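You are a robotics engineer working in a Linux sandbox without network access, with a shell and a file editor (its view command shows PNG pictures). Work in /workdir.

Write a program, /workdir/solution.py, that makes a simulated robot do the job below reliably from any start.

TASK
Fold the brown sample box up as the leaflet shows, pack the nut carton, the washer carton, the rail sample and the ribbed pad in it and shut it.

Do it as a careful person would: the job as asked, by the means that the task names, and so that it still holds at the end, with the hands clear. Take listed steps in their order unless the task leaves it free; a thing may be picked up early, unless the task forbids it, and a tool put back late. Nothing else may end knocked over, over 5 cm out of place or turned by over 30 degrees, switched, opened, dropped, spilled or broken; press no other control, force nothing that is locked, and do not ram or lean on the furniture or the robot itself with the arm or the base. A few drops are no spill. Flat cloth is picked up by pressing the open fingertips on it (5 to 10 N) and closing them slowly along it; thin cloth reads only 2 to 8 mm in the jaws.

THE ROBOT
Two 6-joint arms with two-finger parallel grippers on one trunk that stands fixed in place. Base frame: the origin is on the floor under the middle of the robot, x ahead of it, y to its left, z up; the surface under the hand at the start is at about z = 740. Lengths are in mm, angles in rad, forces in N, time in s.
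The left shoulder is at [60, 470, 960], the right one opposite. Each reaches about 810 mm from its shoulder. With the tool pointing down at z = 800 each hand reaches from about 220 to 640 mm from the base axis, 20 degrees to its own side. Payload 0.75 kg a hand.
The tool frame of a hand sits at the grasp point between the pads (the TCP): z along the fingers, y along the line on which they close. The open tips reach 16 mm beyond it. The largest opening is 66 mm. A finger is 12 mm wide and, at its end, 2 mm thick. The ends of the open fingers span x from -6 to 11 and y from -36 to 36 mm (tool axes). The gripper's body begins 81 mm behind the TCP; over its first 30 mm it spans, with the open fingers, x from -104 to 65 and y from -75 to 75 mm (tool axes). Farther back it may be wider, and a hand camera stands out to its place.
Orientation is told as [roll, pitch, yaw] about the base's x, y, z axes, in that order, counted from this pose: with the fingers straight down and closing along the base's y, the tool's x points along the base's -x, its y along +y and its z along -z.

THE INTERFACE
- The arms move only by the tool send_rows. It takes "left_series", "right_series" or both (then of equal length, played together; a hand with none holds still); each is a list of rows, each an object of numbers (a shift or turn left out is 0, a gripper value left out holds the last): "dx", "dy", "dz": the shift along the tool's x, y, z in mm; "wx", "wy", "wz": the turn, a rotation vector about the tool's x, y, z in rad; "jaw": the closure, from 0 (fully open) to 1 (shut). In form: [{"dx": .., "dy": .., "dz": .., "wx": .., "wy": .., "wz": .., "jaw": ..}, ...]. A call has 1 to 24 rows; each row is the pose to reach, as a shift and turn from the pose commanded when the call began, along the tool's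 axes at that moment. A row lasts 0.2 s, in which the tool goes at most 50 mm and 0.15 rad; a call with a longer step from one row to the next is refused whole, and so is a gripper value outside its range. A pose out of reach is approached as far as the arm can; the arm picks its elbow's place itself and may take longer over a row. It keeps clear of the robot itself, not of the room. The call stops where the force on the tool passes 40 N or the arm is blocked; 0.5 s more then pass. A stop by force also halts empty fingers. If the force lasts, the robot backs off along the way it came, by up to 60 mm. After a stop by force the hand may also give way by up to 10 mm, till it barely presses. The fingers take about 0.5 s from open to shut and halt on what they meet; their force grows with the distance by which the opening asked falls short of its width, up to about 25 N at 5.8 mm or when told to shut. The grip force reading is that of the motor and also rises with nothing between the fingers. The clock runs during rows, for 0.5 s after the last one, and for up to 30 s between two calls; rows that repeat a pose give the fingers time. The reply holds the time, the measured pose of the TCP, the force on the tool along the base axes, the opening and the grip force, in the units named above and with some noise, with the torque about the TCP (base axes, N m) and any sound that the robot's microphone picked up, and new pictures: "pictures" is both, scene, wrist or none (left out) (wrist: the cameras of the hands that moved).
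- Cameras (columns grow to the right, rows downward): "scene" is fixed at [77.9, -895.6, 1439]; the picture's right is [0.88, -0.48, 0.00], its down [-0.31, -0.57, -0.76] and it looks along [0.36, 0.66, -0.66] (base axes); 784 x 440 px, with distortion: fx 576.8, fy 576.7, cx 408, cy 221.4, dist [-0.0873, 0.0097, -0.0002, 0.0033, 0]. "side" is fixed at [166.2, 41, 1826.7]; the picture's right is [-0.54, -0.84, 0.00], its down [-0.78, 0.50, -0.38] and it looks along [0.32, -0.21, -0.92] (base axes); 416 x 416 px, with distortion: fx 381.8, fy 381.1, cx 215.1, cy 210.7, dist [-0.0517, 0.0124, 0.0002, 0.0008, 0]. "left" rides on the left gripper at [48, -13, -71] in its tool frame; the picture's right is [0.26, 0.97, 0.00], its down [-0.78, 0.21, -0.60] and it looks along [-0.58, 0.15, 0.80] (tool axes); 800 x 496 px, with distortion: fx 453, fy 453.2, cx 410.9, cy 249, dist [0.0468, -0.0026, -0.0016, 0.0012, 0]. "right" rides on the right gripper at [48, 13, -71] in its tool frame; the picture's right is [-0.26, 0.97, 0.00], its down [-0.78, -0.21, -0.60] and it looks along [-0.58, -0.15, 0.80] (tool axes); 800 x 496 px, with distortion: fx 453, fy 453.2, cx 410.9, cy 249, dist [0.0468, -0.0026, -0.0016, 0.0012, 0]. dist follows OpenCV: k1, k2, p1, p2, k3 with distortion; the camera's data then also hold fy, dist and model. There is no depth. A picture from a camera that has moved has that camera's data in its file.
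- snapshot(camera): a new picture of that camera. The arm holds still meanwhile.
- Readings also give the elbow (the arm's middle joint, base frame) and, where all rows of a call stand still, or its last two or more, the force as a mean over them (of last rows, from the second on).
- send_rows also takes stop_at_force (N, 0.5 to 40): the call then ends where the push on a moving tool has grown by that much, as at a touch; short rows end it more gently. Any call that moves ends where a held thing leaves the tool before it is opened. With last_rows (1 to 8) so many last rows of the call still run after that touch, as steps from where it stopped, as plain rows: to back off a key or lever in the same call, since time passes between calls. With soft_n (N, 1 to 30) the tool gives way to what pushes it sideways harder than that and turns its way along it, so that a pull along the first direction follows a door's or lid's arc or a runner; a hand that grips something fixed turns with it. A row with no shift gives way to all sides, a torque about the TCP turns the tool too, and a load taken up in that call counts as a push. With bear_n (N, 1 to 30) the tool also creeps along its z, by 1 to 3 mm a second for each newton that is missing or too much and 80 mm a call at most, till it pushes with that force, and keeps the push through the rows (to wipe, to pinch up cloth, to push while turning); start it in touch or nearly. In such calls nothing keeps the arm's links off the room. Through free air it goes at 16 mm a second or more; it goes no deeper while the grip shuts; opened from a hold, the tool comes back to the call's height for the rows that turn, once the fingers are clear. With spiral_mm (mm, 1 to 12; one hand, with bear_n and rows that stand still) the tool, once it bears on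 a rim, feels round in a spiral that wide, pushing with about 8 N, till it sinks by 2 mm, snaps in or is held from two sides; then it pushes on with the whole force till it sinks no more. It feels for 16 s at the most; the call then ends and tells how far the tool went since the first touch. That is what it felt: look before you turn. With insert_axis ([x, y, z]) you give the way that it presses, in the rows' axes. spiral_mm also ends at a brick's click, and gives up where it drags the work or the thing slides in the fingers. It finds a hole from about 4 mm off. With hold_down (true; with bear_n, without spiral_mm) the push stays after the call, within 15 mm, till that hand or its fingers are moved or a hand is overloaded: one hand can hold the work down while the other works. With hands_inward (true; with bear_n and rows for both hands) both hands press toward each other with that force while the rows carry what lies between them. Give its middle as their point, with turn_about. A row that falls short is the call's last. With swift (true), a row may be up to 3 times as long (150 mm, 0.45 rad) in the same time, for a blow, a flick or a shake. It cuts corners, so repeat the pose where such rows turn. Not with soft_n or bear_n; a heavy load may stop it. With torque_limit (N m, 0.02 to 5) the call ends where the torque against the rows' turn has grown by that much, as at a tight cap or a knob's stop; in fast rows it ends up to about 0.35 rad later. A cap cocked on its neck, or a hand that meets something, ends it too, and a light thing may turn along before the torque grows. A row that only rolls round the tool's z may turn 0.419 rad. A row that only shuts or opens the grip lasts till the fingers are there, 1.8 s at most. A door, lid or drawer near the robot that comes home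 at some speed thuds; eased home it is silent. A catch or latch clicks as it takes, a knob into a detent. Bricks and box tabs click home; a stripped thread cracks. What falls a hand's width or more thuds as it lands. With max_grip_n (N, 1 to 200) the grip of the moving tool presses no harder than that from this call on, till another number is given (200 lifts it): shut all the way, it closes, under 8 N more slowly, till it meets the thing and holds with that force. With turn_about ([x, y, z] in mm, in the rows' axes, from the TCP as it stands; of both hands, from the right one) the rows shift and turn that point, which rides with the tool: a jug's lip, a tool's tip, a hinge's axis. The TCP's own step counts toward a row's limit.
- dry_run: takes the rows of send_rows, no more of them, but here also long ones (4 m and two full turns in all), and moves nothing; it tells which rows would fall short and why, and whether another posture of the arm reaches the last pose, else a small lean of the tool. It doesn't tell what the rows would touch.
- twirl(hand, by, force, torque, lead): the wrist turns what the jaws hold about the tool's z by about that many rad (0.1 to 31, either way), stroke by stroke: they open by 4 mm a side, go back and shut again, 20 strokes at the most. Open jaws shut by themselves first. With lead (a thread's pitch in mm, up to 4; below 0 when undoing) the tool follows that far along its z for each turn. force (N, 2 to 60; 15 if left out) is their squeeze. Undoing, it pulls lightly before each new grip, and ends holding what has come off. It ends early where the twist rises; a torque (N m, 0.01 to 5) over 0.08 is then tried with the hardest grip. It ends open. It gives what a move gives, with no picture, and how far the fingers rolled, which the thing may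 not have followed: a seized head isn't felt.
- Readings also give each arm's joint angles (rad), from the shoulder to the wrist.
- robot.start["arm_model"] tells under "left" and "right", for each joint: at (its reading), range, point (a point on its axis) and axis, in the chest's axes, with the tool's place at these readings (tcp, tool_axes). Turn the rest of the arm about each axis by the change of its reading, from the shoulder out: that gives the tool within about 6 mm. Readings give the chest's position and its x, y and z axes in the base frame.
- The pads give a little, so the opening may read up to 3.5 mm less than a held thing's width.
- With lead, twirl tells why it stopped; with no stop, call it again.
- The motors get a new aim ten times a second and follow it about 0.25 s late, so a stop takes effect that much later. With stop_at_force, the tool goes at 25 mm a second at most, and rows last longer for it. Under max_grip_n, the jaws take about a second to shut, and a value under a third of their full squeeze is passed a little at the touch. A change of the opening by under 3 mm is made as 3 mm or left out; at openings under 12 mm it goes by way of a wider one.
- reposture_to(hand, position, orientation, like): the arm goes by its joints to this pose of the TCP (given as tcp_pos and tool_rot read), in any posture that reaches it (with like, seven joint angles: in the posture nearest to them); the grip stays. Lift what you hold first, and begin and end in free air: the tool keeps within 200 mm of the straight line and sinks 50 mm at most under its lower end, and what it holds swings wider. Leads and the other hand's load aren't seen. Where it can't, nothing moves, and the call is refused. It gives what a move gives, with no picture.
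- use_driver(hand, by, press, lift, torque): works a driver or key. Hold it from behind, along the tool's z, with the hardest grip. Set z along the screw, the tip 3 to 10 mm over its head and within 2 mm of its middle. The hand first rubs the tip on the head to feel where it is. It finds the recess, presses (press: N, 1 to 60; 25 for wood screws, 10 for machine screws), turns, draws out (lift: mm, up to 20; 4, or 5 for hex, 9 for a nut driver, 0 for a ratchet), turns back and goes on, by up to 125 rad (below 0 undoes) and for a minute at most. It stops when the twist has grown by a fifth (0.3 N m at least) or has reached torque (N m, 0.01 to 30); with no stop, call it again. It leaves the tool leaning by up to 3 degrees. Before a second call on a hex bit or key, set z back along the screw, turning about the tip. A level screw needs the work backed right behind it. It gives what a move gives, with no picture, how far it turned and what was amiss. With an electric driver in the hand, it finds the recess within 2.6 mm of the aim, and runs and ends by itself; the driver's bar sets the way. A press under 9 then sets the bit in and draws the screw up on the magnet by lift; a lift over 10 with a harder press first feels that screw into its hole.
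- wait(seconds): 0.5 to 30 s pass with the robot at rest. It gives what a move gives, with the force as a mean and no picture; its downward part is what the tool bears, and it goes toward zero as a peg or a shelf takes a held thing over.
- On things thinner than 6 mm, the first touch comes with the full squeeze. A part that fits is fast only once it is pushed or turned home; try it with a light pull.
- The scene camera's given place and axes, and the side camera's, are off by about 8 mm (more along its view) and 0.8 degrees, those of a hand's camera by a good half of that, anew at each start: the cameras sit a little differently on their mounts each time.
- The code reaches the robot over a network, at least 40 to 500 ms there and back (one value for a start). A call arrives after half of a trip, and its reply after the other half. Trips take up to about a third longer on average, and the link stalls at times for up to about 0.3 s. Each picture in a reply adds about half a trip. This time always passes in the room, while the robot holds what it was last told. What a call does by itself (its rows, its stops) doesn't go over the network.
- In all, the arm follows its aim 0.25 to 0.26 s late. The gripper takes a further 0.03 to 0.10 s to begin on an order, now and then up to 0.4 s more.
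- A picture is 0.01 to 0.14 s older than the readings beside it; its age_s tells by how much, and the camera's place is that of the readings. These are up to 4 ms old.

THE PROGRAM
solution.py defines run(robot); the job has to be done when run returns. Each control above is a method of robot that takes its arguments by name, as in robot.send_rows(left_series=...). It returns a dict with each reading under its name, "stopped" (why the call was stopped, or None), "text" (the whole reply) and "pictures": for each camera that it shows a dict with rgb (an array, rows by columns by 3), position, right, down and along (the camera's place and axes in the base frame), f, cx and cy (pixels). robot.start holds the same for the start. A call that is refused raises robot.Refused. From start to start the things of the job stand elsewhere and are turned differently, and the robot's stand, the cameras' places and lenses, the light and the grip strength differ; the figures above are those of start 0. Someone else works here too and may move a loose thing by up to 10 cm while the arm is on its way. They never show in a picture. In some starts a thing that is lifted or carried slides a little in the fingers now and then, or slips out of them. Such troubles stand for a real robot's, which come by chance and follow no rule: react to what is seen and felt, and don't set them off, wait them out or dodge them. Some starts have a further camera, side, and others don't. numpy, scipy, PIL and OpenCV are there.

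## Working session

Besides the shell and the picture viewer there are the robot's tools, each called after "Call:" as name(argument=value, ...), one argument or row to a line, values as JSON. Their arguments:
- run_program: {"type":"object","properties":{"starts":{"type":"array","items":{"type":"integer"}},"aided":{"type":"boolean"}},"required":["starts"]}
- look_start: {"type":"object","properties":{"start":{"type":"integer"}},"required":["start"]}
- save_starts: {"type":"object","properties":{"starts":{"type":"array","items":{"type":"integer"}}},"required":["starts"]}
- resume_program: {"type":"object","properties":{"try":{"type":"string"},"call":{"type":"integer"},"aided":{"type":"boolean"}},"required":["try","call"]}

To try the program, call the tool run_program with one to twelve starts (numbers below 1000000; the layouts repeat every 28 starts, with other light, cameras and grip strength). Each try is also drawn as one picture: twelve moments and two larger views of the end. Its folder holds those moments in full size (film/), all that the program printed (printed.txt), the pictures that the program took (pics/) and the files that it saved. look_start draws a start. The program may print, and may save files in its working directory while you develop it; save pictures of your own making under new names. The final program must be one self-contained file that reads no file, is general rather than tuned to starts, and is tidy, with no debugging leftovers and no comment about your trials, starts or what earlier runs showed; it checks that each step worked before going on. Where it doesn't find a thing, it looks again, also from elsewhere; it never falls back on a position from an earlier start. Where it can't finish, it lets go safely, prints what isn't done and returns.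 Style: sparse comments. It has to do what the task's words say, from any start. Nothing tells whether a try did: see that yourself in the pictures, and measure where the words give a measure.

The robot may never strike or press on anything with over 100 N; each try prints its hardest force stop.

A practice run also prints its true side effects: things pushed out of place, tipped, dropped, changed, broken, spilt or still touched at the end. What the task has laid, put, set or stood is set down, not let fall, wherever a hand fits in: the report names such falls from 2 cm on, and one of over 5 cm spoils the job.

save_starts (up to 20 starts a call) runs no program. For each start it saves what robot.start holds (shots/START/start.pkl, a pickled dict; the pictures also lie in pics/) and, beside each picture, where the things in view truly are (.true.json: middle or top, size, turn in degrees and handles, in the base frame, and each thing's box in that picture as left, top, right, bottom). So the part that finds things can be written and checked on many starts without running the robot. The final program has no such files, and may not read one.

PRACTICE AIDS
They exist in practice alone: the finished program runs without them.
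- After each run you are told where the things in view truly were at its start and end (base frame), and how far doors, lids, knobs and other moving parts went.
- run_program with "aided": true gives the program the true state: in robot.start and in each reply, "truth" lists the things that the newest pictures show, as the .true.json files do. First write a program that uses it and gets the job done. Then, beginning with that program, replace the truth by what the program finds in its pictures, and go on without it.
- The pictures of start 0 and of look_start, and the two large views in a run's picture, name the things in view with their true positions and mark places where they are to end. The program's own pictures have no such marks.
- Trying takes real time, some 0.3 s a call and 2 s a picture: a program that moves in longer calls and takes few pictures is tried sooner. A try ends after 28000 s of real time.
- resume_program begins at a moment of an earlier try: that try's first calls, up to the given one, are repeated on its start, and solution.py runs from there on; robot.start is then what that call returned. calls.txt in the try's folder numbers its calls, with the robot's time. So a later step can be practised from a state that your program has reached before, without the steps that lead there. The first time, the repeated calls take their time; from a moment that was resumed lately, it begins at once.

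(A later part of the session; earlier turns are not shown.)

Call:
run_program(
  starts=[6,11,21,20],
  aided=true,
)

```text
start 6: the program ran to its end; ended at 581 s after 266 calls; force stops 0; side effects: none; picture: runs/051_start6/film.png
truly, at the start (base frame, mm): brown sample box middle [395.0, 54.0, 741.0], turned -161.0 degrees; nut carton middle [394.0, 311.0, 749.0], turned -55.0 degrees; brown sample box inside top [396.0, 52.0, 743.0], turned -161.0 degrees; washer carton middle [544.0, 268.0, 749.0], turned -78.0 degrees; rail sample middle [280.0, -317.0, 750.0], turned -109.0 degrees; ribbed pad middle [676.0, -353.0, 749.0], turned -127.0 degrees; brown sample box right lid wing middle [355.0, -171.0, 741.0], turned to 0.0 degrees (shut 90.0, open 0.0); brown sample box lid middle [458.0, -132.0, 741.0], turned to 0.0 degrees (shut 90.0, open 0.0); brown sample box right back ear middle [313.0, -80.0, 741.0], turned to 0.0 degrees (shut 90.0, open 0.0); brown sample box lid flap middle [488.0, -218.0, 741.0], turned to 0.0 degrees (shut 90.0, open 0.0); brown sample box back wall middle [428.0, -42.0, 741.0], turned to -0.0 degrees (shut 90.0, open 0.0); brown sample box left lid wing middle [564.0, -100.0, 741.0], turned to 0.0 degrees (shut 90.0, open 0.0); brown sample box right side middle [281.0, 15.0, 741.0], turned to 0.0 degrees (shut 90.0, open 0.0); brown sample box left back ear middle [541.0, -2.0, 741.0], turned to 0.0 degrees (shut 90.0, open 0.0); brown sample box right front ear middle [248.0, 112.0, 741.0], turned to -0.0 degrees (shut 90.0, open 0.0); brown sample box front wall middle [363.0, 149.0, 741.0], turned to -0.0 degrees (shut 90.0, open 0.0)
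truly, at the end (base frame, mm): brown sample box middle [408.0, 45.0, 741.0], turned -170.0 degrees; nut carton middle [394.0, 311.0, 749.0], turned -55.0 degrees; brown sample box inside top [409.0, 44.0, 743.0], turned -170.0 degrees; washer carton middle [544.0, 268.0, 749.0], turned -78.0 degrees; rail sample middle [346.0, -346.0, 750.0], turned -112.0 degrees; ribbed pad middle [676.0, -353.0, 749.0], turned -127.0 degrees; brown sample box back wall middle [426.0, -54.0, 742.0], turned to 0.0 degrees (shut 90.0, open 0.0); brown sample box lid middle [443.0, -148.0, 742.0], turned to -0.0 degrees (shut 90.0, open 0.0); brown sample box left back ear middle [491.0, -19.0, 766.0], turned to 80.8 degrees (shut 90.0, open 0.0); brown sample box right back ear middle [352.0, -40.0, 766.0], turned to 88.8 degrees (shut 90.0, open 0.0); brown sample box right lid wing middle [334.0, -170.0, 742.0], turned to 0.1 degrees (shut 90.0, open 0.0); brown sample box left lid wing middle [552.0, -132.0, 742.0], turned to 0.1 degrees (shut 90.0, open 0.0); brown sample box lid flap middle [458.0, -238.0, 742.0], turned to 0.1 degrees (shut 90.0, open 0.0); brown sample box right side middle [313.0, 28.0, 766.0], turned to 89.2 degrees (shut 90.0, open 0.0); brown sample box left side middle [504.0, 62.0, 766.0], turned to 88.3 degrees (shut 90.0, open 0.0); brown sample box wall top middle [395.0, 118.0, 791.0], turned to 69.9 degrees (shut 90.0, open 0.0)
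truly, parts that move: brown sample box right lid wing turns from 90 (shut) to 0 (open) degrees: 0 at the start, 0 to 0.1 on the way, 0.1 at the end; brown sample box lid turns from 90 (shut) to 0 (open) degrees: 0 at the start, -0.2 to 0.1 on the way, -0 at the end; brown sample box right back ear turns from 90 (shut) to 0 (open) degrees: 0 at the start, -32.3 to 149.8 on the way, 88.8 at the end; brown sample box lid flap turns from 90 (shut) to 0 (open) degrees: 0 at the start, 0 to 0.1 on the way, 0.1 at the end; brown sample box back wall turns from 90 (shut) to 0 (open) degrees: -0 at the start, -0.1 to 0.3 on the way, 0 at the end; brown sample box left lid wing turns from 90 (shut) to 0 (open) degrees: 0 at the start, 0 to 0.1 on the way, 0.1 at the end; brown sample box right side turns from 90 (shut) to 0 (open) degrees: 0 at the start, 0 to 147.7 on the way, 89.2 at the end; brown sample box left back ear turns from 90 (shut) to 0 (open) degrees: 0 at the start, -16.9 to 137.1 on the way, 80.8 at the end
slide the flat box within reach: the rail sample could not be approached
crease the wings and the flap: the left arm would pass a joint limit
crease the wings and the flap: the left arm would pass a joint limit
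crease the wings and the flap: the left arm would pass a joint limit
crease the wings and the flap: the left arm would pass a joint limit
Not done crease the wings and the flap

start 11: the program ran to its end; ended at 645 s after 322 calls; force stops 6, the hardest at 40 N; side effects: none; picture: runs/051_start11/film.png
truly, at the start (base frame, mm): brown sample box middle [428.0, -189.0, 741.0], turned -17.0 degrees; nut carton middle [355.0, 132.0, 749.0], turned -8.0 degrees; brown sample box inside top [429.0, -187.0, 743.0], turned -17.0 degrees; washer carton middle [482.0, 213.0, 749.0], turned -132.0 degrees; rail sample middle [307.0, -397.0, 750.0], turned -124.0 degrees; ribbed pad middle [760.0, -336.0, 749.0], turned -153.0 degrees; brown sample box inner wall middle [383.0, -337.0, 741.0], turned to 0.0 degrees (shut 90.0, open 0.0); brown sample box wall top middle [391.0, -311.0, 741.0], turned to -0.0 degrees (shut 90.0, open 0.0); brown sample box front wall middle [399.0, -285.0, 741.0], turned to -0.0 degrees (shut 90.0, open 0.0); brown sample box right front ear middle [514.0, -322.0, 741.0], turned to -0.0 degrees (shut 90.0, open 0.0); brown sample box left front ear middle [283.0, -252.0, 741.0], turned to -0.0 degrees (shut 90.0, open 0.0); brown sample box right side middle [544.0, -224.0, 741.0], turned to 0.0 degrees (shut 90.0, open 0.0); brown sample box left lid wing middle [381.0, 34.0, 741.0], turned to 0.0 degrees (shut 90.0, open 0.0); brown sample box left back ear middle [342.0, -58.0, 741.0], turned to 0.0 degrees (shut 90.0, open 0.0); brown sample box left side middle [313.0, -154.0, 741.0], turned to 0.0 degrees (shut 90.0, open 0.0); brown sample box lid middle [485.0, -1.0, 741.0], turned to 0.0 degrees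 (shut 90.0, open 0.0)
truly, at the end (base frame, mm): brown sample box middle [423.0, 50.0, 742.0], turned -5.0 degrees; nut carton middle [323.0, 334.0, 749.0], turned 24.0 degrees; brown sample box inside top [423.0, 52.0, 743.0], turned -5.0 degrees; washer carton middle [543.0, 376.0, 749.0], turned -132.0 degrees; rail sample middle [358.0, -445.0, 750.0], turned -125.0 degrees; ribbed pad middle [613.0, -383.0, 749.0], turned -156.0 degrees; brown sample box inner wall middle [414.0, -52.0, 810.0], turned to 9.4 degrees (shut 90.0, open 0.0); brown sample box wall top middle [414.0, -55.0, 783.0], turned to 36.3 degrees (shut 90.0, open 0.0); brown sample box front wall middle [415.0, -41.0, 761.0], turned to 52.5 degrees (shut 90.0, open 0.0); brown sample box left front ear middle [349.0, -14.0, 767.0], turned to 94.1 degrees (shut 90.0, open 0.0); brown sample box right front ear middle [488.0, -32.0, 770.0], turned to 83.3 degrees (shut 90.0, open 0.0); brown sample box left side middle [326.0, 59.0, 766.0], turned to 86.9 degrees (shut 90.0, open 0.0); brown sample box right side middle [523.0, 42.0, 765.0], turned to 81.5 degrees (shut 90.0, open 0.0); brown sample box left back ear middle [359.0, 129.0, 767.0], turned to 91.3 degrees (shut 90.0, open 0.0); brown sample box right back ear middle [503.0, 121.0, 769.0], turned to 80.7 degrees (shut 90.0, open 0.0); brown sample box back wall middle [432.0, 151.0, 741.0], turned to -0.0 degrees (shut 90.0, open 0.0)
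truly, parts that move: brown sample box inner wall turns from 90 (shut) to 0 (open) degrees: 0 at the start, -0.5 to 23.6 on the way, 9.4 at the end; brown sample box wall top turns from 90 (shut) to 0 (open) degrees: -0 at the start, -0.2 to 65.7 on the way, 36.3 at the end; brown sample box front wall turns from 90 (shut) to 0 (open) degrees: -0 at the start, -0 to 91.6 on the way, 52.5 at the end; brown sample box right front ear turns from 90 (shut) to 0 (open) degrees: -0 at the start, -14.2 to 141.3 on the way, 83.3 at the end; brown sample box left front ear turns from 90 (shut) to 0 (open) degrees: -0 at the start, -33.5 to 158.9 on the way, 94.1 at the end; brown sample box right side turns from 90 (shut) to 0 (open) degrees: 0 at the start, 0 to 141.4 on the way, 81.5 at the end; brown sample box left lid wing turns from 90 (shut) to 0 (open) degrees: 0 at the start, 0 to 0.6 on the way, 0.5 at the end; brown sample box left back ear turns from 90 (shut) to 0 (open) degrees: 0 at the start, -33.4 to 154.5 on the way, 91.3 at the end
fold the sides up: stopped in row 8 (left hand): the force on the tool passed its limit at 40 N (the readings are from after the stop); the commanded pose is now the measured one
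roll the front wall over: stopped in row 5 (right hand): the force on the tool passed its limit at 40 N (the readings are from after the stop); the commanded pose is now the measured one
roll the front wall over: stopped in row 7 (right hand): the force on the tool passed its limit at 40 N (the readings are from after the stop); the commanded pose is now the measured one
roll the front wall over: stopped in row 4 (right hand): the force on the tool passed its limit at 40 N (the readings are from after the stop); the commanded pose is now the measured one
roll the front wall over: stopped in row 4 (right hand): the force on the tool passed its limit at 40 N (the readings are from after the stop); the commanded pose is now the measured one
Not done roll the front wall over

start 21: the program ran to its end; ended at 584 s after 236 calls; force stops 0; side effects: none; picture: runs/051_start21/film.png
truly, at the start (base frame, mm): brown sample box middle [354.0, -187.0, 741.0], turned 38.0 degrees; nut carton middle [587.0, 223.0, 749.0], turned -123.0 degrees; brown sample box inside top [353.0, -186.0, 743.0], turned 38.0 degrees; washer carton middle [471.0, 313.0, 749.0], turned -172.0 degrees; rail sample middle [333.0, -471.0, 750.0], turned -50.0 degrees; ribbed pad middle [516.0, -478.0, 749.0], turned 118.0 degrees; brown sample box inner wall middle [448.0, -310.0, 741.0], turned to -0.0 degrees (shut 90.0, open 0.0); brown sample box wall top middle [432.0, -289.0, 741.0], turned to -0.0 degrees (shut 90.0, open 0.0); brown sample box front wall middle [415.0, -267.0, 741.0], turned to -0.0 degrees (shut 90.0, open 0.0); brown sample box right front ear middle [512.0, -195.0, 741.0], turned to -0.0 degrees (shut 90.0, open 0.0); brown sample box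 left front ear middle [321.0, -342.0, 741.0], turned to -0.0 degrees (shut 90.0, open 0.0); leaflet middle [717.0, -237.0, 873.0], turned -103.0 degrees; brown sample box right lid wing middle [320.0, 38.0, 741.0], turned to 0.0 degrees (shut 90.0, open 0.0); brown sample box lid middle [234.0, -32.0, 741.0], turned to -0.0 degrees (shut 90.0, open 0.0); brown sample box right back ear middle [388.0, -35.0, 741.0], turned to 0.0 degrees (shut 90.0, open 0.0); brown sample box lid flap middle [179.0, 40.0, 741.0], turned to 0.0 degrees (shut 90.0, open 0.0)
truly, at the end (base frame, mm): brown sample box middle [416.0, -39.0, 741.0], turned -7.0 degrees; nut carton middle [596.0, 302.0, 749.0], turned -123.0 degrees; brown sample box inside top [416.0, -37.0, 743.0], turned -7.0 degrees; washer carton middle [471.0, 313.0, 749.0], turned -172.0 degrees; rail sample middle [333.0, -471.0, 750.0], turned -50.0 degrees; ribbed pad middle [516.0, -478.0, 749.0], turned 118.0 degrees; brown sample box lid middle [440.0, 156.0, 742.0], turned to -0.0 degrees (shut 90.0, open 0.0); brown sample box back wall middle [428.0, 61.0, 742.0], turned to 0.0 degrees (shut 90.0, open 0.0); brown sample box right back ear middle [495.0, 29.0, 766.0], turned to 81.6 degrees (shut 90.0, open 0.0); brown sample box left back ear middle [356.0, 42.0, 765.0], turned to 90.2 degrees (shut 90.0, open 0.0); brown sample box right lid wing middle [549.0, 146.0, 742.0], turned to 0.2 degrees (shut 90.0, open 0.0); brown sample box left lid wing middle [330.0, 172.0, 742.0], turned to 0.2 degrees (shut 90.0, open 0.0); brown sample box lid flap middle [450.0, 246.0, 742.0], turned to 0.5 degrees (shut 90.0, open 0.0); brown sample box right side middle [512.0, -51.0, 766.0], turned to 88.8 degrees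 (shut 90.0, open 0.0); brown sample box left side middle [321.0, -27.0, 766.0], turned to 91.5 degrees (shut 90.0, open 0.0); brown sample box wall top middle [407.0, -112.0, 790.0], turned to 79.4 degrees (shut 90.0, open 0.0)
truly, parts that move: brown sample box inner wall turns from 90 (shut) to 0 (open) degrees: -0 at the start, -0 to 111.1 on the way, 99.6 at the end; brown sample box wall top turns from 90 (shut) to 0 (open) degrees: -0 at the start, -0.2 to 98.3 on the way, 79.4 at the end; brown sample box front wall turns from 90 (shut) to 0 (open) degrees: -0 at the start, -0 to 91.4 on the way, 89.5 at the end; brown sample box right front ear turns from 90 (shut) to 0 (open) degrees: -0 at the start, -12.1 to 143.2 on the way, 89.6 at the end; brown sample box left front ear turns from 90 (shut) to 0 (open) degrees: -0 at the start, -59.3 to 156.3 on the way, 89.6 at the end; brown sample box right lid wing turns from 90 (shut) to 0 (open) degrees: 0 at the start, 0 to 0.3 on the way, 0.2 at the end; brown sample box lid turns from 90 (shut) to 0 (open) degrees: -0 at the start, -0.2 to 0.1 on the way, -0 at the end; brown sample box right back ear turns from 90 (shut) to 0 (open) degrees: 0 at the start, -12.1 to 138.4 on the way, 81.6 at the end
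crease the wings and the flap: the right arm would pass a joint limit
crease the wings and the flap: the right arm would pass a joint limit
crease the wings and the flap: the right arm would pass a joint limit
crease the wings and the flap: the right arm would pass a joint limit
Not done crease the wings and the flap

start 20: the program ran to its end; ended at 593 s after 273 calls; force stops 11, the hardest at 40 N; side effects: sb box inner is still touched; picture: runs/051_start20/film.png
truly, at the start (base frame, mm): brown sample box middle [396.0, -31.0, 741.0], turned 9.0 degrees; nut carton middle [701.0, 294.0, 749.0], turned -84.0 degrees; brown sample box inside top [395.0, -29.0, 743.0], turned 9.0 degrees; washer carton middle [557.0, 275.0, 749.0], turned -82.0 degrees; rail sample middle [384.0, -423.0, 750.0], turned -176.0 degrees; ribbed pad middle [555.0, -273.0, 749.0], turned 51.0 degrees; trestle foot middle [450.0, 750.0, 767.0], turned -90.0 degrees; brown sample box inner wall middle [419.0, -184.0, 741.0], turned to 0.0 degrees (shut 90.0, open 0.0); brown sample box wall top middle [415.0, -157.0, 741.0], turned to -0.0 degrees (shut 90.0, open 0.0); trestle post middle [490.0, 970.0, 825.0], turned -90.0 degrees; brown sample box front wall middle [411.0, -130.0, 741.0], turned to -0.0 degrees (shut 90.0, open 0.0); brown sample box left front ear middle [292.0, -150.0, 741.0], turned to -0.0 degrees (shut 90.0, open 0.0); brown sample box left side middle [276.0, -49.0, 741.0], turned to 0.0 degrees (shut 90.0, open 0.0); brown sample box right front ear middle [530.0, -114.0, 741.0], turned to -0.0 degrees (shut 90.0, open 0.0); leaflet middle [719.0, 750.0, 873.0], turned -90.0 degrees; post cap middle [470.0, 525.0, 750.0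], turned -90.0 degrees
truly, at the end (base frame, mm): brown sample box middle [430.0, 56.0, 743.0], turned -7.0 degrees; nut carton middle [617.0, 367.0, 749.0], turned -75.0 degrees; brown sample box inside top [430.0, 58.0, 744.0], turned -7.0 degrees; washer carton middle [587.0, 312.0, 749.0], turned -35.0 degrees; rail sample middle [384.0, -423.0, 750.0], turned -176.0 degrees; ribbed pad middle [555.0, -273.0, 749.0], turned 51.0 degrees; brown sample box inner wall middle [419.0, -34.0, 818.0], turned to 2.8 degrees (shut 90.0, open 0.0); brown sample box wall top middle [419.0, -39.0, 791.0], turned to 30.7 degrees (shut 90.0, open 0.0); brown sample box front wall middle [420.0, -30.0, 766.0], turned to 66.0 degrees (shut 90.0, open 0.0); brown sample box right front ear middle [492.0, -26.0, 772.0], turned to 86.7 degrees (shut 90.0, open 0.0); brown sample box left front ear middle [355.0, -8.0, 768.0], turned to 91.4 degrees (shut 90.0, open 0.0); brown sample box left side middle [334.0, 67.0, 767.0], turned to 89.7 degrees (shut 90.0, open 0.0); brown sample box left back ear middle [369.0, 138.0, 766.0], turned to 88.0 degrees (shut 90.0, open 0.0); brown sample box right side middle [530.0, 45.0, 767.0], turned to 80.6 degrees (shut 90.0, open 0.0); brown sample box right back ear middle [513.0, 126.0, 770.0], turned to 76.9 degrees (shut 90.0, open 0.0); brown sample box back wall middle [441.0, 156.0, 742.0], turned to 0.4 degrees (shut 90.0, open 0.0)
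truly, parts that move: brown sample box inner wall turns from 90 (shut) to 0 (open) degrees: 0 at the start, -0.5 to 14.6 on the way, 2.8 at the end; brown sample box wall top turns from 90 (shut) to 0 (open) degrees: -0 at the start, -0.1 to 56.6 on the way, 30.7 at the end; brown sample box front wall turns from 90 (shut) to 0 (open) degrees: -0 at the start, -0 to 91.5 on the way, 66 at the end; brown sample box left front ear turns from 90 (shut) to 0 (open) degrees: -0 at the start, -49.8 to 154.4 on the way, 91.4 at the end; brown sample box left side turns from 90 (shut) to 0 (open) degrees: 0 at the start, 0 to 152 on the way, 89.7 at the end; brown sample box right front ear turns from 90 (shut) to 0 (open) degrees: -0 at the start, -8.4 to 141.8 on the way, 86.7 at the end; brown sample box lid turns from 90 (shut) to 0 (open) degrees: 0 at the start, -0.2 to 0.1 on the way, 0 at the end; brown sample box back wall turns from 90 (shut) to 0 (open) degrees: -0 at the start, -0.1 to 2.6 on the way, 0.4 at the end
slide the flat box within reach: stopped in row 5 (left hand): the force on the tool passed its limit at 40 N (the readings are from after the stop); the commanded pose is now the measured one
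roll the front wall over: stopped in row 8 (right hand): the force on the tool passed its limit at 40 N (the readings are from after the stop); the commanded pose is now the measured one
roll the front wall over: stopped in row 4 (right hand): the force on the tool passed its limit at 40 N (the readings are from after the stop); the commanded pose is now the measured one
roll the front wall over: stopped in row 4 (left hand): the force on the tool passed its limit at 40 N (the readings are from after the stop) (hand on the other arm); the commanded pose is now the measured one
roll the front wall over: stopped in row 4 (right hand): the force on the tool passed its limit at 40 N (the readings are from after the stop); the commanded pose is now the measured one
Not done roll the front wall over
```

```bash
cd /workdir; for s in 6 21; do echo "=== $s"; grep -E "^(SEE|LOOK|STEP|PRINT|CAL|   at|   STOP|    (left|right))" runs/051_start$s/out.txt | cut -c1-170 | awk '!/^SEE/ || c++<9' | head -52; done
```

```text
=== 6
STEP 0 find the box 0
CAL box [394.8  49.6] 18.0 -1 sightings 10 mounts 6
    left [0.001, 0.001, -0.0, 0.035, -0.036, 0.038] [-5.6  0.3  3.9] [ 0.1  0.  -0.3]
    right [-0.025, -0.008, 0.016, 0.041, 0.014, 0.017] [-6.4  2.7  3.7] [-0.5 -0.3 -0.2]
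STEP 1 slide the flat box within reach 20
SEE 23 rail sample [ 273.  -319.6] 68 (80, 20, 20) 2.72 [280.0, -317.0, 750.0] -109.0
SEE 25 rail sample [ 272.7 -319.8] 68 (80, 20, 20) 2.74 [280.0, -317.0, 750.0] -109.0
SEE 37 rail sample False [346.0, -346.0, 750.0] -112.0
SEE 39 rail sample [ 338.2 -347.6] 67 (80, 20, 20) 2.89 [346.0, -346.0, 750.0] -112.0
SEE 42 rail sample False [346.0, -346.0, 750.0] -112.0
SEE 44 rail sample [ 338.2 -347.5] 67 (80, 20, 20) 2.90 [346.0, -346.0, 750.0] -112.0
SEE 47 rail sample False [346.0, -346.0, 750.0] -112.0
SEE 49 rail sample [ 338.1 -347.4] 67 (80, 20, 20) 2.88 [346.0, -346.0, 750.0] -112.0
SEE 52 rail sample False [346.0, -346.0, 750.0] -112.0
PRINT slide the flat box within reach: the rail sample could not be approached
   at attempt:1493 place_blank:1227 clear_way:1118 approach:1015
STEP 2 fold the sides up 104
LOOK 112 [406.2  42.3] 9.7 
LOOK 120 [405.4  41.9] 9.7 side1=32/31?
LOOK 127 [405.9  41.8] 9.8 side1=86/85? front ear1=-5/-5? back ear1=-4/-5?
LOOK 135 [405.7  40. ] 9.3 side-1=39/37?
LOOK 142 [406.4  39.4] 9.3 side-1=88/88? front ear-1=-16/-16? back ear-1=-15/-16?
STEP 3 turn the ears in 142
LOOK 151 [406.4  39.7] 9.4 front ear-1=92/90?
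LOOK 160 [406.4  39.8] 9.4 front ear1=86/84?
LOOK 167 [407.6  40.8] 9.3 
LOOK 176 [408.5  40.6] 9.1 back ear-1=90/89?
LOOK 185 [408.6  40.3] 9.0 back ear1=80/81?
STEP 4 roll the front wall over 185
LOOK 192 [409.8  38.9] 9.2 
LOOK 200 [409.6  39.1] 9.2 inner wall=14/6?
   STOP stopped in row 3 (left hand): the held thing left the tool; the commanded pose is now the measured o
   STOP stopped in row 2 (left hand): the held thing left the tool; the commanded pose is now the measured o
LOOK 230 [410.   38.9] 9.4 front wall=89/90? wall top=80/70 inner wall=99/108
STEP 5 crease the wings and the flap 230
PRINT crease the wings and the flap: the left arm would pass a joint limit
   at attempt:1493 crease_lid:1406 hold:1241 move:870 wrapper:1559 move:256 plan:223
PRINT crease the wings and the flap: the left arm would pass a joint limit
   at attempt:1493 crease_lid:1406 hold:1241 move:870 wrapper:1559 move:256 plan:223
PRINT crease the wings and the flap: the left arm would pass a joint limit
   at attempt:1493 crease_lid:1406 hold:1241 move:870 wrapper:1559 move:256 plan:223
PRINT crease the wings and the flap: the left arm would pass a joint limit
   at attempt:1493 crease_lid:1406 hold:1241 move:870 wrapper:1559 move:256 plan:223
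PRINT Not done crease the wings and the flap
=== 21
STEP 0 find the box 0
CAL box [ 346.6 -189.6] 37.5 1 sightings 8 mounts 8
    left [-0.003, -0.003, 0.015, 0.013, -0.004, -0.028] [-1.9  2.4  4.3] [ 0.1  0.2 -0.2]
    right [0.003, -0.005, 0.008, -0.013, 0.038, -0.037] [-2.7 -2.3  4.4] [ 0.3  0.1 -0.3]
STEP 1 slide the flat box within reach 20
SEE 24 nut carton [581.  222.3] 57 (62, 42, 19) 2.93 [587.0, 223.0, 749.0] -123.0
SEE 26 nut carton [581.3 221.9] 57 (62, 42, 19) 2.90 [587.0, 223.0, 749.0] -123.0
SEE 38 nut carton [589.7 301. ] 56 (62, 42, 19) 2.94 [596.0, 302.0, 749.0] -123.0
SEE 40 nut carton [589.6 301.4] 57 (62, 42, 19) 2.91 [596.0, 302.0, 749.0] -123.0
STEP 2 fold the sides up 77
LOOK 85 [406.3 -47.9] -8.1 
LOOK 93 [405.  -47.3] -8.4 side1=32/30?
LOOK 100 [404.7 -47.2] -8.4 side1=85/84? front ear1=-1/-1? back ear1=0/-1?
LOOK 108 [407.4 -45. ] -7.6 side-1=39/36?
LOOK 115 [408.7 -44.9] -7.6 side-1=94/92? front ear-1=-33/-32? back ear-1=-33/-32?
STEP 3 turn the ears in 115
LOOK 124 [408.7 -45.9] -7.7 front ear-1=94/93?
LOOK 133 [408.8 -45.5] -7.7 front ear1=86/85?
LOOK 140 [409.7 -45.2] -7.6 
LOOK 149 [409.9 -45.2] -7.6 back ear-1=90/90?
LOOK 158 [409.8 -44.8] -7.4 back ear1=82/82?
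STEP 4 roll the front wall over 158
LOOK 165 [411.5 -43.8] -7.5 
LOOK 173 [411.5 -43.4] -7.4 wall top=0/9 inner wall=12/2?
   STOP stopped in row 2 (right hand): the held thing left the tool; the commanded pose is now the measured 
LOOK 200 [412.1 -39.5] -7.3 front wall=88/90?
STEP 5 crease the wings and the flap 200
PRINT crease the wings and the flap: the right arm would pass a joint limit
   at attempt:1493 crease_lid:1406 hold:1241 move:870 wrapper:1559 move:256 plan:223
PRINT crease the wings and the flap: the right arm would pass a joint limit
   at attempt:1493 crease_lid:1406 hold:1241 move:870 wrapper:1559 move:256 plan:223
PRINT crease the wings and the flap: the right arm would pass a joint limit
   at attempt:1493 crease_lid:1406 hold:1241 move:870 wrapper:1559 move:256 plan:223
PRINT crease the wings and the flap: the right arm would pass a joint limit
   at attempt:1493 crease_lid:1406 hold:1241 move:870 wrapper:1559 move:256 plan:223
PRINT Not done crease the wings and the flap
```

```bash
cd /workdir && for s in 11 20; do echo "=== $s"; grep -E "^(LOOK|STEP|PRINT|CAL|   at|    (left|right))" runs/051_start$s/out.txt | cut -c1-150 | head -40; done
```

```text
=== 11
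STEP 0 find the box 0
CAL box [ 430.8 -186.3] -17.0 1 sightings 10 mounts 6
    left [-0.005, -0.003, 0.011, -0.001, -0.018, -0.05] [-1.3 -0.3  6. ] [ 0.1 -0.2 -0. ]
    right [-0.023, 0.002, -0.004, 0.075, -0.016, -0.032] [ 0.4 -1.  -4. ] [ 0.6  0.4 -0.2]
STEP 1 slide the flat box within reach 20
STEP 2 fold the sides up 137
LOOK 145 [402.3 -45.6] -8.2 
LOOK 153 [402.  -44.9] -8.2 side1=32/30?
LOOK 160 [401.8 -45. ] -8.2 side1=85/84? front ear1=-1/-1? back ear1=0/-1?
PRINT fold the sides up: stopped in row 8 (left hand): the force on the tool passed its limit at 40 N (the readings are from after the stop); the comm
   at attempt:1493 fold_sides:1301 fold:1280 <lambda>:1302 lift:1253 move:870 wrapper:1559 move:276
LOOK 176 [409.5 -42.3] -5.3 side-1=0/1?
LOOK 184 [409.2 -41.3] -4.2 side-1=40/37?
LOOK 191 [410.1 -40.7] -4.2 side-1=88/88? front ear-1=-17/-16? back ear-1=-17/-16?
STEP 3 turn the ears in 191
LOOK 200 [410.1 -40.7] -4.3 front ear-1=90/90?
LOOK 209 [409.7 -41.1] -4.4 front ear1=84/83?
LOOK 216 [411.2 -41.3] -4.3 
LOOK 225 [411.2 -40.7] -4.3 back ear-1=92/92?
LOOK 234 [412.1 -40. ] -3.9 back ear1=80/81?
STEP 4 roll the front wall over 234
LOOK 241 [411.4 -37.6] -4.2 
PRINT roll the front wall over: stopped in row 5 (right hand): the force on the tool passed its limit at 40 N (the readings are from after the stop); 
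   at attempt:1493 fold_front:1385 lift:1252 move:870 wrapper:1559 move:276
LOOK 256 [411.9 -37.7] -4.2 inner wall=0/0?
LOOK 264 [412. -38.] -4.1 inner wall=5/-0?
LOOK 272 [411.7 -37.8] -4.2 wall top=0/10 inner wall=13/1?
PRINT roll the front wall over: stopped in row 7 (right hand): the force on the tool passed its limit at 40 N (the readings are from after the stop); 
   at attempt:1493 fold_front:1392 raise_front:1348 move:870 wrapper:1559 move:276
LOOK 292 [418.1  -5.2] -4.5 front wall=68/52? wall top=0/36
PRINT roll the front wall over: stopped in row 4 (right hand): the force on the tool passed its limit at 40 N (the readings are from after the stop); 
   at attempt:1493 fold_front:1395 roll_front:1362 move:870 wrapper:1559 move:276
LOOK 312 [422.9  23.7] -5.4 front wall=68/52? wall top=0/36
PRINT roll the front wall over: stopped in row 4 (right hand): the force on the tool passed its limit at 40 N (the readings are from after the stop); 
   at attempt:1493 fold_front:1395 roll_front:1362 move:870 wrapper:1559 move:276
PRINT Not done roll the front wall over
=== 20
STEP 0 find the box 0
CAL box [396.6 -26.5] 9.1 1 sightings 8 mounts 8
    left [0.017, 0.012, -0.007, -0.066, 0.012, 0.028] [-3.5 -3.2  2. ] [ 0.3 -0.4  0. ]
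    right [0.025, 0.016, -0.022, -0.031, -0.004, 0.023] [ 3.5  1.4 -5.8] [-0.3  0.1  0.4]
STEP 1 slide the flat box within reach 20
PRINT slide the flat box within reach: stopped in row 5 (left hand): the force on the tool passed its limit at 40 N (the readings are from after the s
   at attempt:1493 place_blank:1228 drag:1206 wrapper:1559 move:276
STEP 2 fold the sides up 96
LOOK 104 [410.2 -52. ] -6.5 
LOOK 112 [410.2 -51.2] -6.6 side1=32/30?
LOOK 119 [410.  -51.5] -6.6 side1=84/82? front ear1=-1/-1? back ear1=0/-1?
LOOK 127 [412.2 -50.8] -5.8 side-1=28/25?
LOOK 134 [412.5 -50.4] -5.8 side-1=92/90? front ear-1=-26/-26? back ear-1=-26/-26?
STEP 3 turn the ears in 134
LOOK 143 [412.8 -51.1] -5.9 front ear-1=92/89?
LOOK 152 [412.7 -51.1] -5.9 front ear1=86/84?
LOOK 159 [413.4 -50.4] -5.6 
LOOK 168 [413.2 -50.3] -5.7 back ear-1=88/88?
LOOK 177 [413.7 -50. ] -5.6 back ear1=76/77?
STEP 4 roll the front wall over 177
LOOK 184 [415.9 -49.2] -5.6 
LOOK 192 [416.2 -49.8] -5.7 inner wall=1/-0?
LOOK 200 [416.3 -49.9] -5.6 inner wall=3/0?
LOOK 208 [416.4 -50.2] -5.7 inner wall=6/0?
LOOK 216 [416.5 -50.8] -5.7 wall top=0/9 inner wall=12/1?
PRINT roll the front wall over: stopped in row 8 (right hand): the force on the tool passed its limit at 40 N (the readings are from after the stop); 
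   at attempt:1493 fold_front:1392 raise_front:1347 move:870 wrapper:1559 move:276
LOOK 237 [424.  -11.3] -6.1 front wall=63/52? wall top=0/30 inner wall=15/4
PRINT roll the front wall over: stopped in row 4 (right hand): the force on the tool passed its limit at 40 N (the readings are from after the stop); 
   at attempt:1493 fold_front:1395 roll_front:1362 move:870 wrapper:1559 move:276
PRINT roll the front wall over: stopped in row 4 (left hand): the force on the tool passed its limit at 40 N (the readings are from after the stop) (h
   at attempt:1493 fold_front:1378 hold_floor:1292 rise:875 wrapper:1559 move:276
LOOK 262 [427.2  27.2] -6.2 front wall=61/52? wall top=0/30 inner wall=17/3
PRINT roll the front wall over: stopped in row 4 (right hand): the force on the tool passed its limit at 40 N (the readings are from after the stop); 
   at attempt:1493 fold_front:1395 roll_front:1362 move:870 wrapper:1559 move:276
PRINT Not done roll the front wall over
```

```bash
cd /workdir && sed -n '/^STEP 4/,/^LOOK 292/p' runs/051_start11/out.txt | cut -c1-215 | grep -v "^   at"
```

```text
STEP 4 roll the front wall over 234
#235 rise:875 t=467.6 l [469. 125. 220.] lag [-3.3 -0.3  4.2] w65.7
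#236 rise:875 t=470.8 r [408. -63.  92.] lag [-4.5  1.2 -3.8] w19.6
#237 hold_floor:1293 t=472.8 r [ -20. -160.  210.] lag [-2.1  2.3 -3.9] w66.0 | l [ 20. 240. 212.] lag [-4.   0.4  1.8] w65.7
#238 hold:1240 t=475.9 l [ 0. 22. 12.] lag [-3.8 -3.9 -1.2] w20.2
      truth box [409, -38, 741] -4/0
#239 hold:1241 t=478.7 l [ 0. 22.  5.] lag [-4.9 -3.7 -2. ] w20.0
#240 look:942 t=480.1 r [  -0. -210.  150.] lag [-2.1  0.9 -5.2] w66.0
LOOK 241 [411.4 -37.6] -4.2 
      truth box [408, -38, 741] -4/0
#242 lift:1250 t=484.2 r [  -0. -182.   10.] lag [-3.8  1.1 -6.7] w66.0
#243 lift:1251 t=485.8 r [   0. -180.    0.] lag [-2.6 -0.2  0.9] w66.0
   STOP stopped in row 5 (right hand): the force on the tool passed its limit at 40 N (the readings are from
#244 lift:1252 t=487.4 r [  -4. -178.    1.] lag [0. 0. 0.] w66.0 | l [-4. 16.  3.] lag [0. 0. 0.] w20.4
PRINT roll the front wall over: stopped in row 5 (right hand): the force on the tool passed its limit at 40 N (the readings are from after the stop); the commanded pose is now the measured one
      truth box [409, -38, 741] -4/0
#246 let_go:1485 t=489.2 l [408. -21.   3.] lag [ 0.4 -0.4  0.2] w20.4
      truth box [408, -38, 742] -4/0
#247 rise:875 t=491.3 l [408. -21. 132.] lag [-0.5  0.9  1. ] w20.2
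#248 let_go:1485 t=492.1 r [ 395. -215.    1.] lag [-0.2 -0.   0.1] w65.9
#249 rise:875 t=494.3 r [ 399. -183.  131.] lag [-1.9 -1.3 -2. ] w66.0
#250 rise:875 t=495.3 l [408. -21. 135.] lag [-0.1  0.1  2.3] w20.2
#251 rise:875 t=496.3 r [ 399. -183.  131.] lag [-1.1 -1.2 -0.7] w66.0
#252 hold_floor:1293 t=499.7 r [ -20. -160.  210.] lag [-1.9 -2.9 -1. ] w66.0 | l [ 20. 240. 212.] lag [1.5 1.5 0.4] w66.0
#253 hold:1240 t=502.6 l [-0. 22. 12.] lag [-2.4 -0.   2.8] w19.8
      truth box [409, -38, 741] -4/0
#254 hold:1241 t=505.4 l [-0. 22.  5.] lag [-1.6 -0.5 -2.1] w19.9
#255 look:942 t=506.8 r [  -0. -210.  150.] lag [ 0.3 -2.  -2.7] w66.0
LOOK 256 [411.9 -37.7] -4.2 inner wall=0/0?
#257 lift:1250 t=511.3 r [  -0. -182.   10.] lag [ 0.7 -2.7 -0.8] w66.0
#258 lift:1251 t=512.9 r [  -0. -180.    0.] lag [ 0.5 -3.1  0.5] w66.0
#259 lift:1252 t=514.7 r [  -0. -176.    0.] lag [ 0.3 -0.2  0.9] w66.0 | l [-0. 22.  5.] lag [-1.6 -0.7 -2.3] w19.9
      truth inner wall=15, wall top=18, front wall=3
#260 lift:1253 t=520.1 r [   0. -162.   36.] lag [ 0.2 -5.8 -4.1] w66.0
      truth inner wall=-0, wall top=4, front wall=-0
#261 lift:1254 t=521.6 r [   0. -183.   31.] lag [-0.2 -1.8  0.9] w66.0 | l [-0. 22.  5.] lag [-1.5 -0.9 -2.2] w19.9
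#262 rise:875 t=522.8 r [ 401. -188.   70.] lag [-2.3 -3.6 -2.2] w66.0
#263 look:942 t=526.4 r [  -0. -210.  150.] lag [-1.5 -2.1 -0.1] w66.0
LOOK 264 [412. -38.] -4.1 inner wall=5/-0?
#265 lift:1250 t=530.8 r [   0. -182.   10.] lag [ 1.2 -0.1  1.4] w66.0
#266 lift:1251 t=532.3 r [   0. -180.    0.] lag [ 1.2 -1.6  0.7] w66.0
#267 lift:1252 t=533.9 r [   0. -176.    0.] lag [-0.5  1.   1. ] w66.0 | l [-1. 22.  5.] lag [-1.5 -0.7 -2.2] w19.8
      truth inner wall=12, wall top=28, front wall=13
#268 lift:1253 t=539.3 r [   0. -162.   36.] lag [-9.7 11.5 -0.2] w66.0
      truth inner wall=1, wall top=10, front wall=0
#269 lift:1254 t=541.1 r [   0. -183.   31.] lag [ 0.1  0.  -0.1] w66.0 | l [-1. 22.  5.] lag [-1.6 -0.9 -2.1] w19.8
#270 rise:875 t=542.2 r [ 401. -188.   70.] lag [-0.7 -1.1 -0.2] w66.0
#271 look:942 t=545.8 r [   0. -210.  150.] lag [-0.3 -1.7 -0.1] w66.0
LOOK 272 [411.7 -37.8] -4.2 wall top=0/10 inner wall=13/1?
      truth box [410, -39, 741] -4/0
#274 fold_front:1390 t=552.9 l [-0. 35.  5.] lag [ 1.   0.3 -2.2] w19.6
#275 raise_front:1341 t=556.6 r [  -0. -183.   30.] lag [-0.7 -2.4  0.7] w66.0
#276 raise_front:1342 t=559.2 r [  -0. -163.    4.] lag [-0.5 -5.9 -1.9] w65.7
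      truth inner wall=5, wall top=18, front wall=80, right front ear=88
#277 raise_front:1344 t=564.0 r [ -0. -78.  74.] lag [-0.7 -2.  -1.9] w66.0 | l [-0. 35.  5.] lag [ 0.9  0.4 -2.2] w19.6
      truth inner wall=9, wall top=41, front wall=91, left front ear=113, right front ear=100, right side=83
#278 raise_front:1346 t=566.4 r [  0. -61.  67.] lag [-9.7 -0.3 -4.6] w65.9 | l [-0. 35.  5.] lag [ 1.   0.5 -2.3] w19.5
      truth box [412, -36, 741] -3/0, inner wall=24, wall top=60, left front ear=115
#279 raise_front:1347 t=568.6 r [  0. -53.  49.] lag [-5.8 -2.2  5.9] w64.9 | l [-0. 35.  5.] lag [ 2.7  3.3 -2.3] w19.8
   STOP stopped in row 7 (right hand): the force on the tool passed its limit at 40 N (the readings are from
      truth box [413, -36, 741] -3/0, inner wall=22, wall top=65, left front ear=106, right side=85
#280 raise_front:1348 t=570.4 r [ -5. -53.  55.] lag [0. 0. 0.] w65.9
PRINT roll the front wall over: stopped in row 7 (right hand): the force on the tool passed its limit at 40 N (the readings are from after the stop); the commanded pose is now the measured one
#282 let_go:1485 t=572.2 l [417.   0.   4.] lag [0.3 0.2 0.1] w20.2
      truth inner wall=20, left front ear=104
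#283 rise:875 t=574.4 l [417.   0. 132.] lag [-0.  -0.2  1.6] w19.8
      truth box [414, -35, 741] -3/0, left front ear=102, right front ear=98
#284 let_go:1485 t=575.3 r [403. -91.  55.] lag [0.8 1.2 1.1] w65.7
      truth box [415, -3, 742] -4/0, inner wall=11, wall top=36, front wall=52, left front ear=94, right front ear=84
#285 rise:875 t=576.7 r [405. -62. 131.] lag [-0.3 -1.3 -1.4] w66.0
#286 rise:875 t=577.6 l [417.   0. 135.] lag [-0.  -0.1  1.5] w19.8
#287 rise:875 t=578.6 r [405. -62. 132.] lag [-1.  -0.5 -1.6] w66.0
#288 hold_floor:1293 t=582.0 r [ -20. -160.  210.] lag [-0.9 -2.5  1.2] w66.0 | l [ 20. 240. 212.] lag [-1.8  1.3 -0.7] w65.7
#289 hold:1240 t=585.0 l [ 0. 22. 12.] lag [-0.6  0.4 -0.6] w19.8
      truth box [415, -3, 741] -4/0
#290 hold:1241 t=587.7 l [ 0. 22.  5.] lag [-0.3  0.1 -2. ] w19.6
#291 look:942 t=589.1 r [   0. -210.  150.] lag [1.  0.4 0.6] w66.0
LOOK 292 [418.1  -5.2] -4.5 front wall=68/52? wall top=0/36
```

```bash
cd /workdir && sed -n '/^LOOK 184/,/^LOOK 192/p;/^LOOK 208/,/^LOOK 237/p' runs/051_start20/out.txt | cut -c1-215 | grep -v "^   at"; echo; sed -n '/^LOOK 165/,/^LOOK 200/p' runs/051_start21/out.txt | cut -c1-215 | head -36
```

```text
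LOOK 184 [415.9 -49.2] -5.6 
#185 lift:1250 t=405.9 r [   0. -182.   10.] lag [ 1.4  1.4 -1.1] w66.1
#186 lift:1251 t=407.5 r [   0. -180.    0.] lag [ 1.9  0.2 -0.8] w66.1
#187 lift:1252 t=409.2 r [  -0. -176.    0.] lag [ 2.   1.2 -0.1] w66.1 | l [-2. 21.  5.] lag [-3.1  1.4 -1.8] w19.6
      truth inner wall=14, wall top=15, front wall=3
#188 lift:1253 t=414.6 r [  -0. -162.   36.] lag [ 2.1 -6.3 -7.5] w66.1
      truth inner wall=-0, wall top=-0, front wall=1
#189 lift:1254 t=416.3 r [   0. -183.   31.] lag [ 1.5  1.8 -2.4] w66.1 | l [-2. 21.  5.] lag [-2.9  1.5 -1.9] w19.6
#190 rise:875 t=417.5 r [ 401. -199.   70.] lag [-0.3  0.  -4. ] w66.1
#191 look:942 t=421.2 r [  -0. -210.  150.] lag [ 0.6 -0.7 -2.3] w66.1
LOOK 192 [416.2 -49.8] -5.7 inner wall=1/-0?
LOOK 208 [416.4 -50.2] -5.7 inner wall=6/0?
#209 lift:1250 t=465.6 r [  -0. -182.   10.] lag [-0.5 -0.2 -2.4] w66.1
#210 lift:1251 t=467.2 r [  -0. -180.    0.] lag [ 0.6 -0.8 -0.8] w66.1
#211 lift:1252 t=469.0 r [  -0. -176.    0.] lag [0.2 1.7 0. ] w66.1 | l [-3. 22.  5.] lag [-2.5  0.  -1.8] w19.6
      truth inner wall=12, wall top=26, front wall=13
#212 lift:1253 t=474.4 r [  -0. -162.   36.] lag [-6.1 10.6 -3.1] w66.1
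      truth inner wall=1, wall top=9, front wall=0
#213 lift:1254 t=476.1 r [  -0. -183.   31.] lag [ 1.1  0.6 -1.8] w66.1 | l [-3. 22.  5.] lag [-2.3  0.1 -1.8] w19.6
#214 rise:875 t=477.3 r [ 401. -200.   70.] lag [ 1.2 -0.3 -3.9] w66.1
#215 look:942 t=481.0 r [  -0. -210.  150.] lag [ 1.3  0.4 -1.6] w66.1
LOOK 216 [416.5 -50.8] -5.7 wall top=0/9 inner wall=12/1?
      truth box [417, -55, 741] -6/0
#218 fold_front:1390 t=488.2 l [ 0. 35.  5.] lag [-1.   1.3 -1.8] w19.6
      truth box [418, -55, 741] -6/0
#219 raise_front:1341 t=492.0 r [  -0. -183.   30.] lag [ 0.8 -0.6 -1.8] w66.1
#220 raise_front:1342 t=494.5 r [  -0. -163.    4.] lag [  8.7 -10.1  -3.2] w65.8
      truth inner wall=4, wall top=16, front wall=82, right front ear=88
#221 raise_front:1344 t=499.4 r [  0. -78.  74.] lag [ 2.1 -1.5 -2.1] w66.1 | l [ 0. 35.  5.] lag [-1.3  1.3 -1.7] w19.3
      truth inner wall=8, wall top=43, front wall=92, left front ear=114, right front ear=98
#222 raise_front:1346 t=501.8 r [  0. -61.  67.] lag [-4.7 -0.2 -6. ] w65.8 | l [ 0. 35.  5.] lag [-1.3  1.3 -1.8] w19.3
   STOP stopped in row 8 (right hand): the force on the tool passed its limit at 40 N (the readings are from
      truth box [421, -52, 741] -5/0, inner wall=12, wall top=57, left front ear=112
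#223 raise_front:1347 t=504.1 r [ -1. -55.  59.] lag [0. 0. 0.] w65.2 | l [ 1. 39.  5.] lag [0. 0. 0.] w19.6
PRINT roll the front wall over: stopped in row 8 (right hand): the force on the tool passed its limit at 40 N (the readings are from after the stop); the commanded pose is now the measured one
#225 let_go:1485 t=506.1 l [422. -12.   5.] lag [ 0.2 -0.2  0.3] w19.6
      truth box [421, -51, 741] -5/0, inner wall=10, left front ear=110
#226 rise:875 t=508.4 l [422. -12. 132.] lag [ 0.9  0.3 -0.5] w19.6
      truth wall top=55
#227 let_go:1485 t=509.2 r [ 410. -106.   59.] lag [0.2 0.4 0.8] w65.5
      truth box [424, -12, 742] -7/0, inner wall=4, wall top=30, front wall=52, right front ear=84, left front ear=92
#228 rise:875 t=510.7 r [413. -83. 132.] lag [ 0.2 -1.1 -3.1] w66.1
#229 rise:875 t=511.8 l [422. -12. 135.] lag [ 1.9 -0.   0.5] w19.6
#230 rise:875 t=512.8 r [413. -83. 133.] lag [-0.2 -0.7 -2.8] w66.1
#231 hold_floor:1293 t=516.5 r [ -20. -160.  210.] lag [0.6 0.3 1. ] w66.1 | l [ 20. 240. 212.] lag [-2.2  0.6  2.3] w65.5
#232 hold:1240 t=519.5 l [ 0. 22. 12.] lag [-0.9 -0.4  1.1] w19.6
      truth box [424, -12, 741] -7/0
#233 hold:1241 t=522.4 l [ 0. 22.  5.] lag [-0.7 -0.5 -1.6] w19.3
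#234 look:942 t=523.8 r [   0. -210.  150.] lag [ 0.2  0.1 -3.8] w66.1
#236 look:942 t=526.3 r [ -40. -210.  200.] lag [-0.9  0.3 -1.3] w66.1
LOOK 237 [424.  -11.3] -6.1 front wall=63/52? wall top=0/30 inner wall=15/4

LOOK 165 [411.5 -43.8] -7.5 
#166 lift:1250 t=428.0 r [  -0. -182.   10.] lag [ 2.5 -0.1  0.7] w65.7
#167 lift:1251 t=429.9 r [   0. -180.    0.] lag [ 2.4 -0.4 -0.3] w65.7
#168 lift:1252 t=431.8 r [   0. -176.    0.] lag [-1.3  0.1 -0.3] w66.0 | l [-2. 21.  5.] lag [-2.6 -1.1 -2.9] w20.1
      truth inner wall=16, wall top=26
#169 lift:1253 t=437.5 r [   0. -162.   36.] lag [-0.6 -2.  -2.6] w66.0
      truth inner wall=2, wall top=9
#170 lift:1254 t=439.4 r [   0. -183.   31.] lag [ 0.2 -1.5  0.2] w65.7 | l [-2. 21.  5.] lag [-2.6 -0.9 -2.8] w20.1
#171 rise:875 t=441.0 r [ 392. -193.   70.] lag [-0.9 -3.6 -1.2] w65.7
#172 look:942 t=445.0 r [  -0. -210.  150.] lag [ 0.3 -0.3  0.2] w65.7
LOOK 173 [411.5 -43.4] -7.4 wall top=0/9 inner wall=12/2?
#175 fold_front:1390 t=453.1 l [ 0. 35.  5.] lag [-1.3 -2.3 -2.5] w19.8
#176 raise_front:1341 t=457.2 r [   0. -183.   30.] lag [ 0.8 -0.9  0.4] w65.7
#177 raise_front:1342 t=459.9 r [   0. -163.    4.] lag [ 0.2 -1.7 -1.9] w65.7
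      truth inner wall=7, wall top=17, front wall=80, right front ear=88
#178 raise_front:1344 t=464.9 r [  0. -78.  74.] lag [ 0.3 -1.3 -0.5] w66.0 | l [ 0. 35.  5.] lag [-1.4 -2.2 -2.5] w19.8
      truth inner wall=10, wall top=37, front wall=91, left front ear=111, right front ear=100
#179 raise_front:1346 t=467.6 r [  0. -61.  67.] lag [-7.3 -0.1 -4.3] w65.7 | l [ 0. 35.  5.] lag [-1.4 -2.2 -2.6] w19.8
      truth box [416, -39, 741] -7/0, inner wall=33, wall top=58
#180 raise_front:1347 t=470.1 r [  0. -53.  49.] lag [-3.6 -0.8  3.6] w64.7 | l [ 0. 35.  5.] lag [ 0.  -0.7 -2.9] w20.1
      truth box [417, -39, 741] -7/0, inner wall=42, wall top=62, left front ear=103, right side=86
#181 raise_front:1348 t=472.4 r [  0. -52.  40.] lag [-1.7 -0.3  9.8] w64.7
      truth box [417, -39, 741] -6/0, inner wall=32, wall top=98, left front ear=92, right front ear=90, right side=90
      truth inner wall=19, wall top=58, front wall=48, right front ear=85, right side=84
#183 raise_front:1352 t=483.0 r [   0. -122.   33.] lag [ 0.3 -0.7  1.1] w65.7
      truth front wall=83, right front ear=88
#184 roll_front:1358 t=486.3 r [ -0. -80.  42.] lag [-1.5  0.2 -1.1] w66.0 | l [ 0. 35.  5.] lag [-0.1 -0.7 -2.7] w20.1
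      truth wall top=55
#185 roll_front:1362 t=488.0 r [  0. -79.  39.] lag [-0.2 -0.3  0.7] w45.9
      truth wall top=74, inner wall=25, right front ear=91, right side=86
#186 roll_front:1362 t=489.9 r [  0. -79.  30.] lag [ 0.1 -1.1 -0.3] w45.5
      truth wall top=92, inner wall=35, front wall=87, right side=90
#187 roll_front:1362 t=491.5 r [  0. -79.  21.] lag [0.2 1.4 0.9] w36.6
      truth inner wall=54
#188 roll_front:1362 t=493.1 r [  0. -79.  14.] lag [1.  1.7 3.1] w31.0
   STOP stopped in row 2 (right hand): the held thing left the tool; the commanded pose is now the measured 
```

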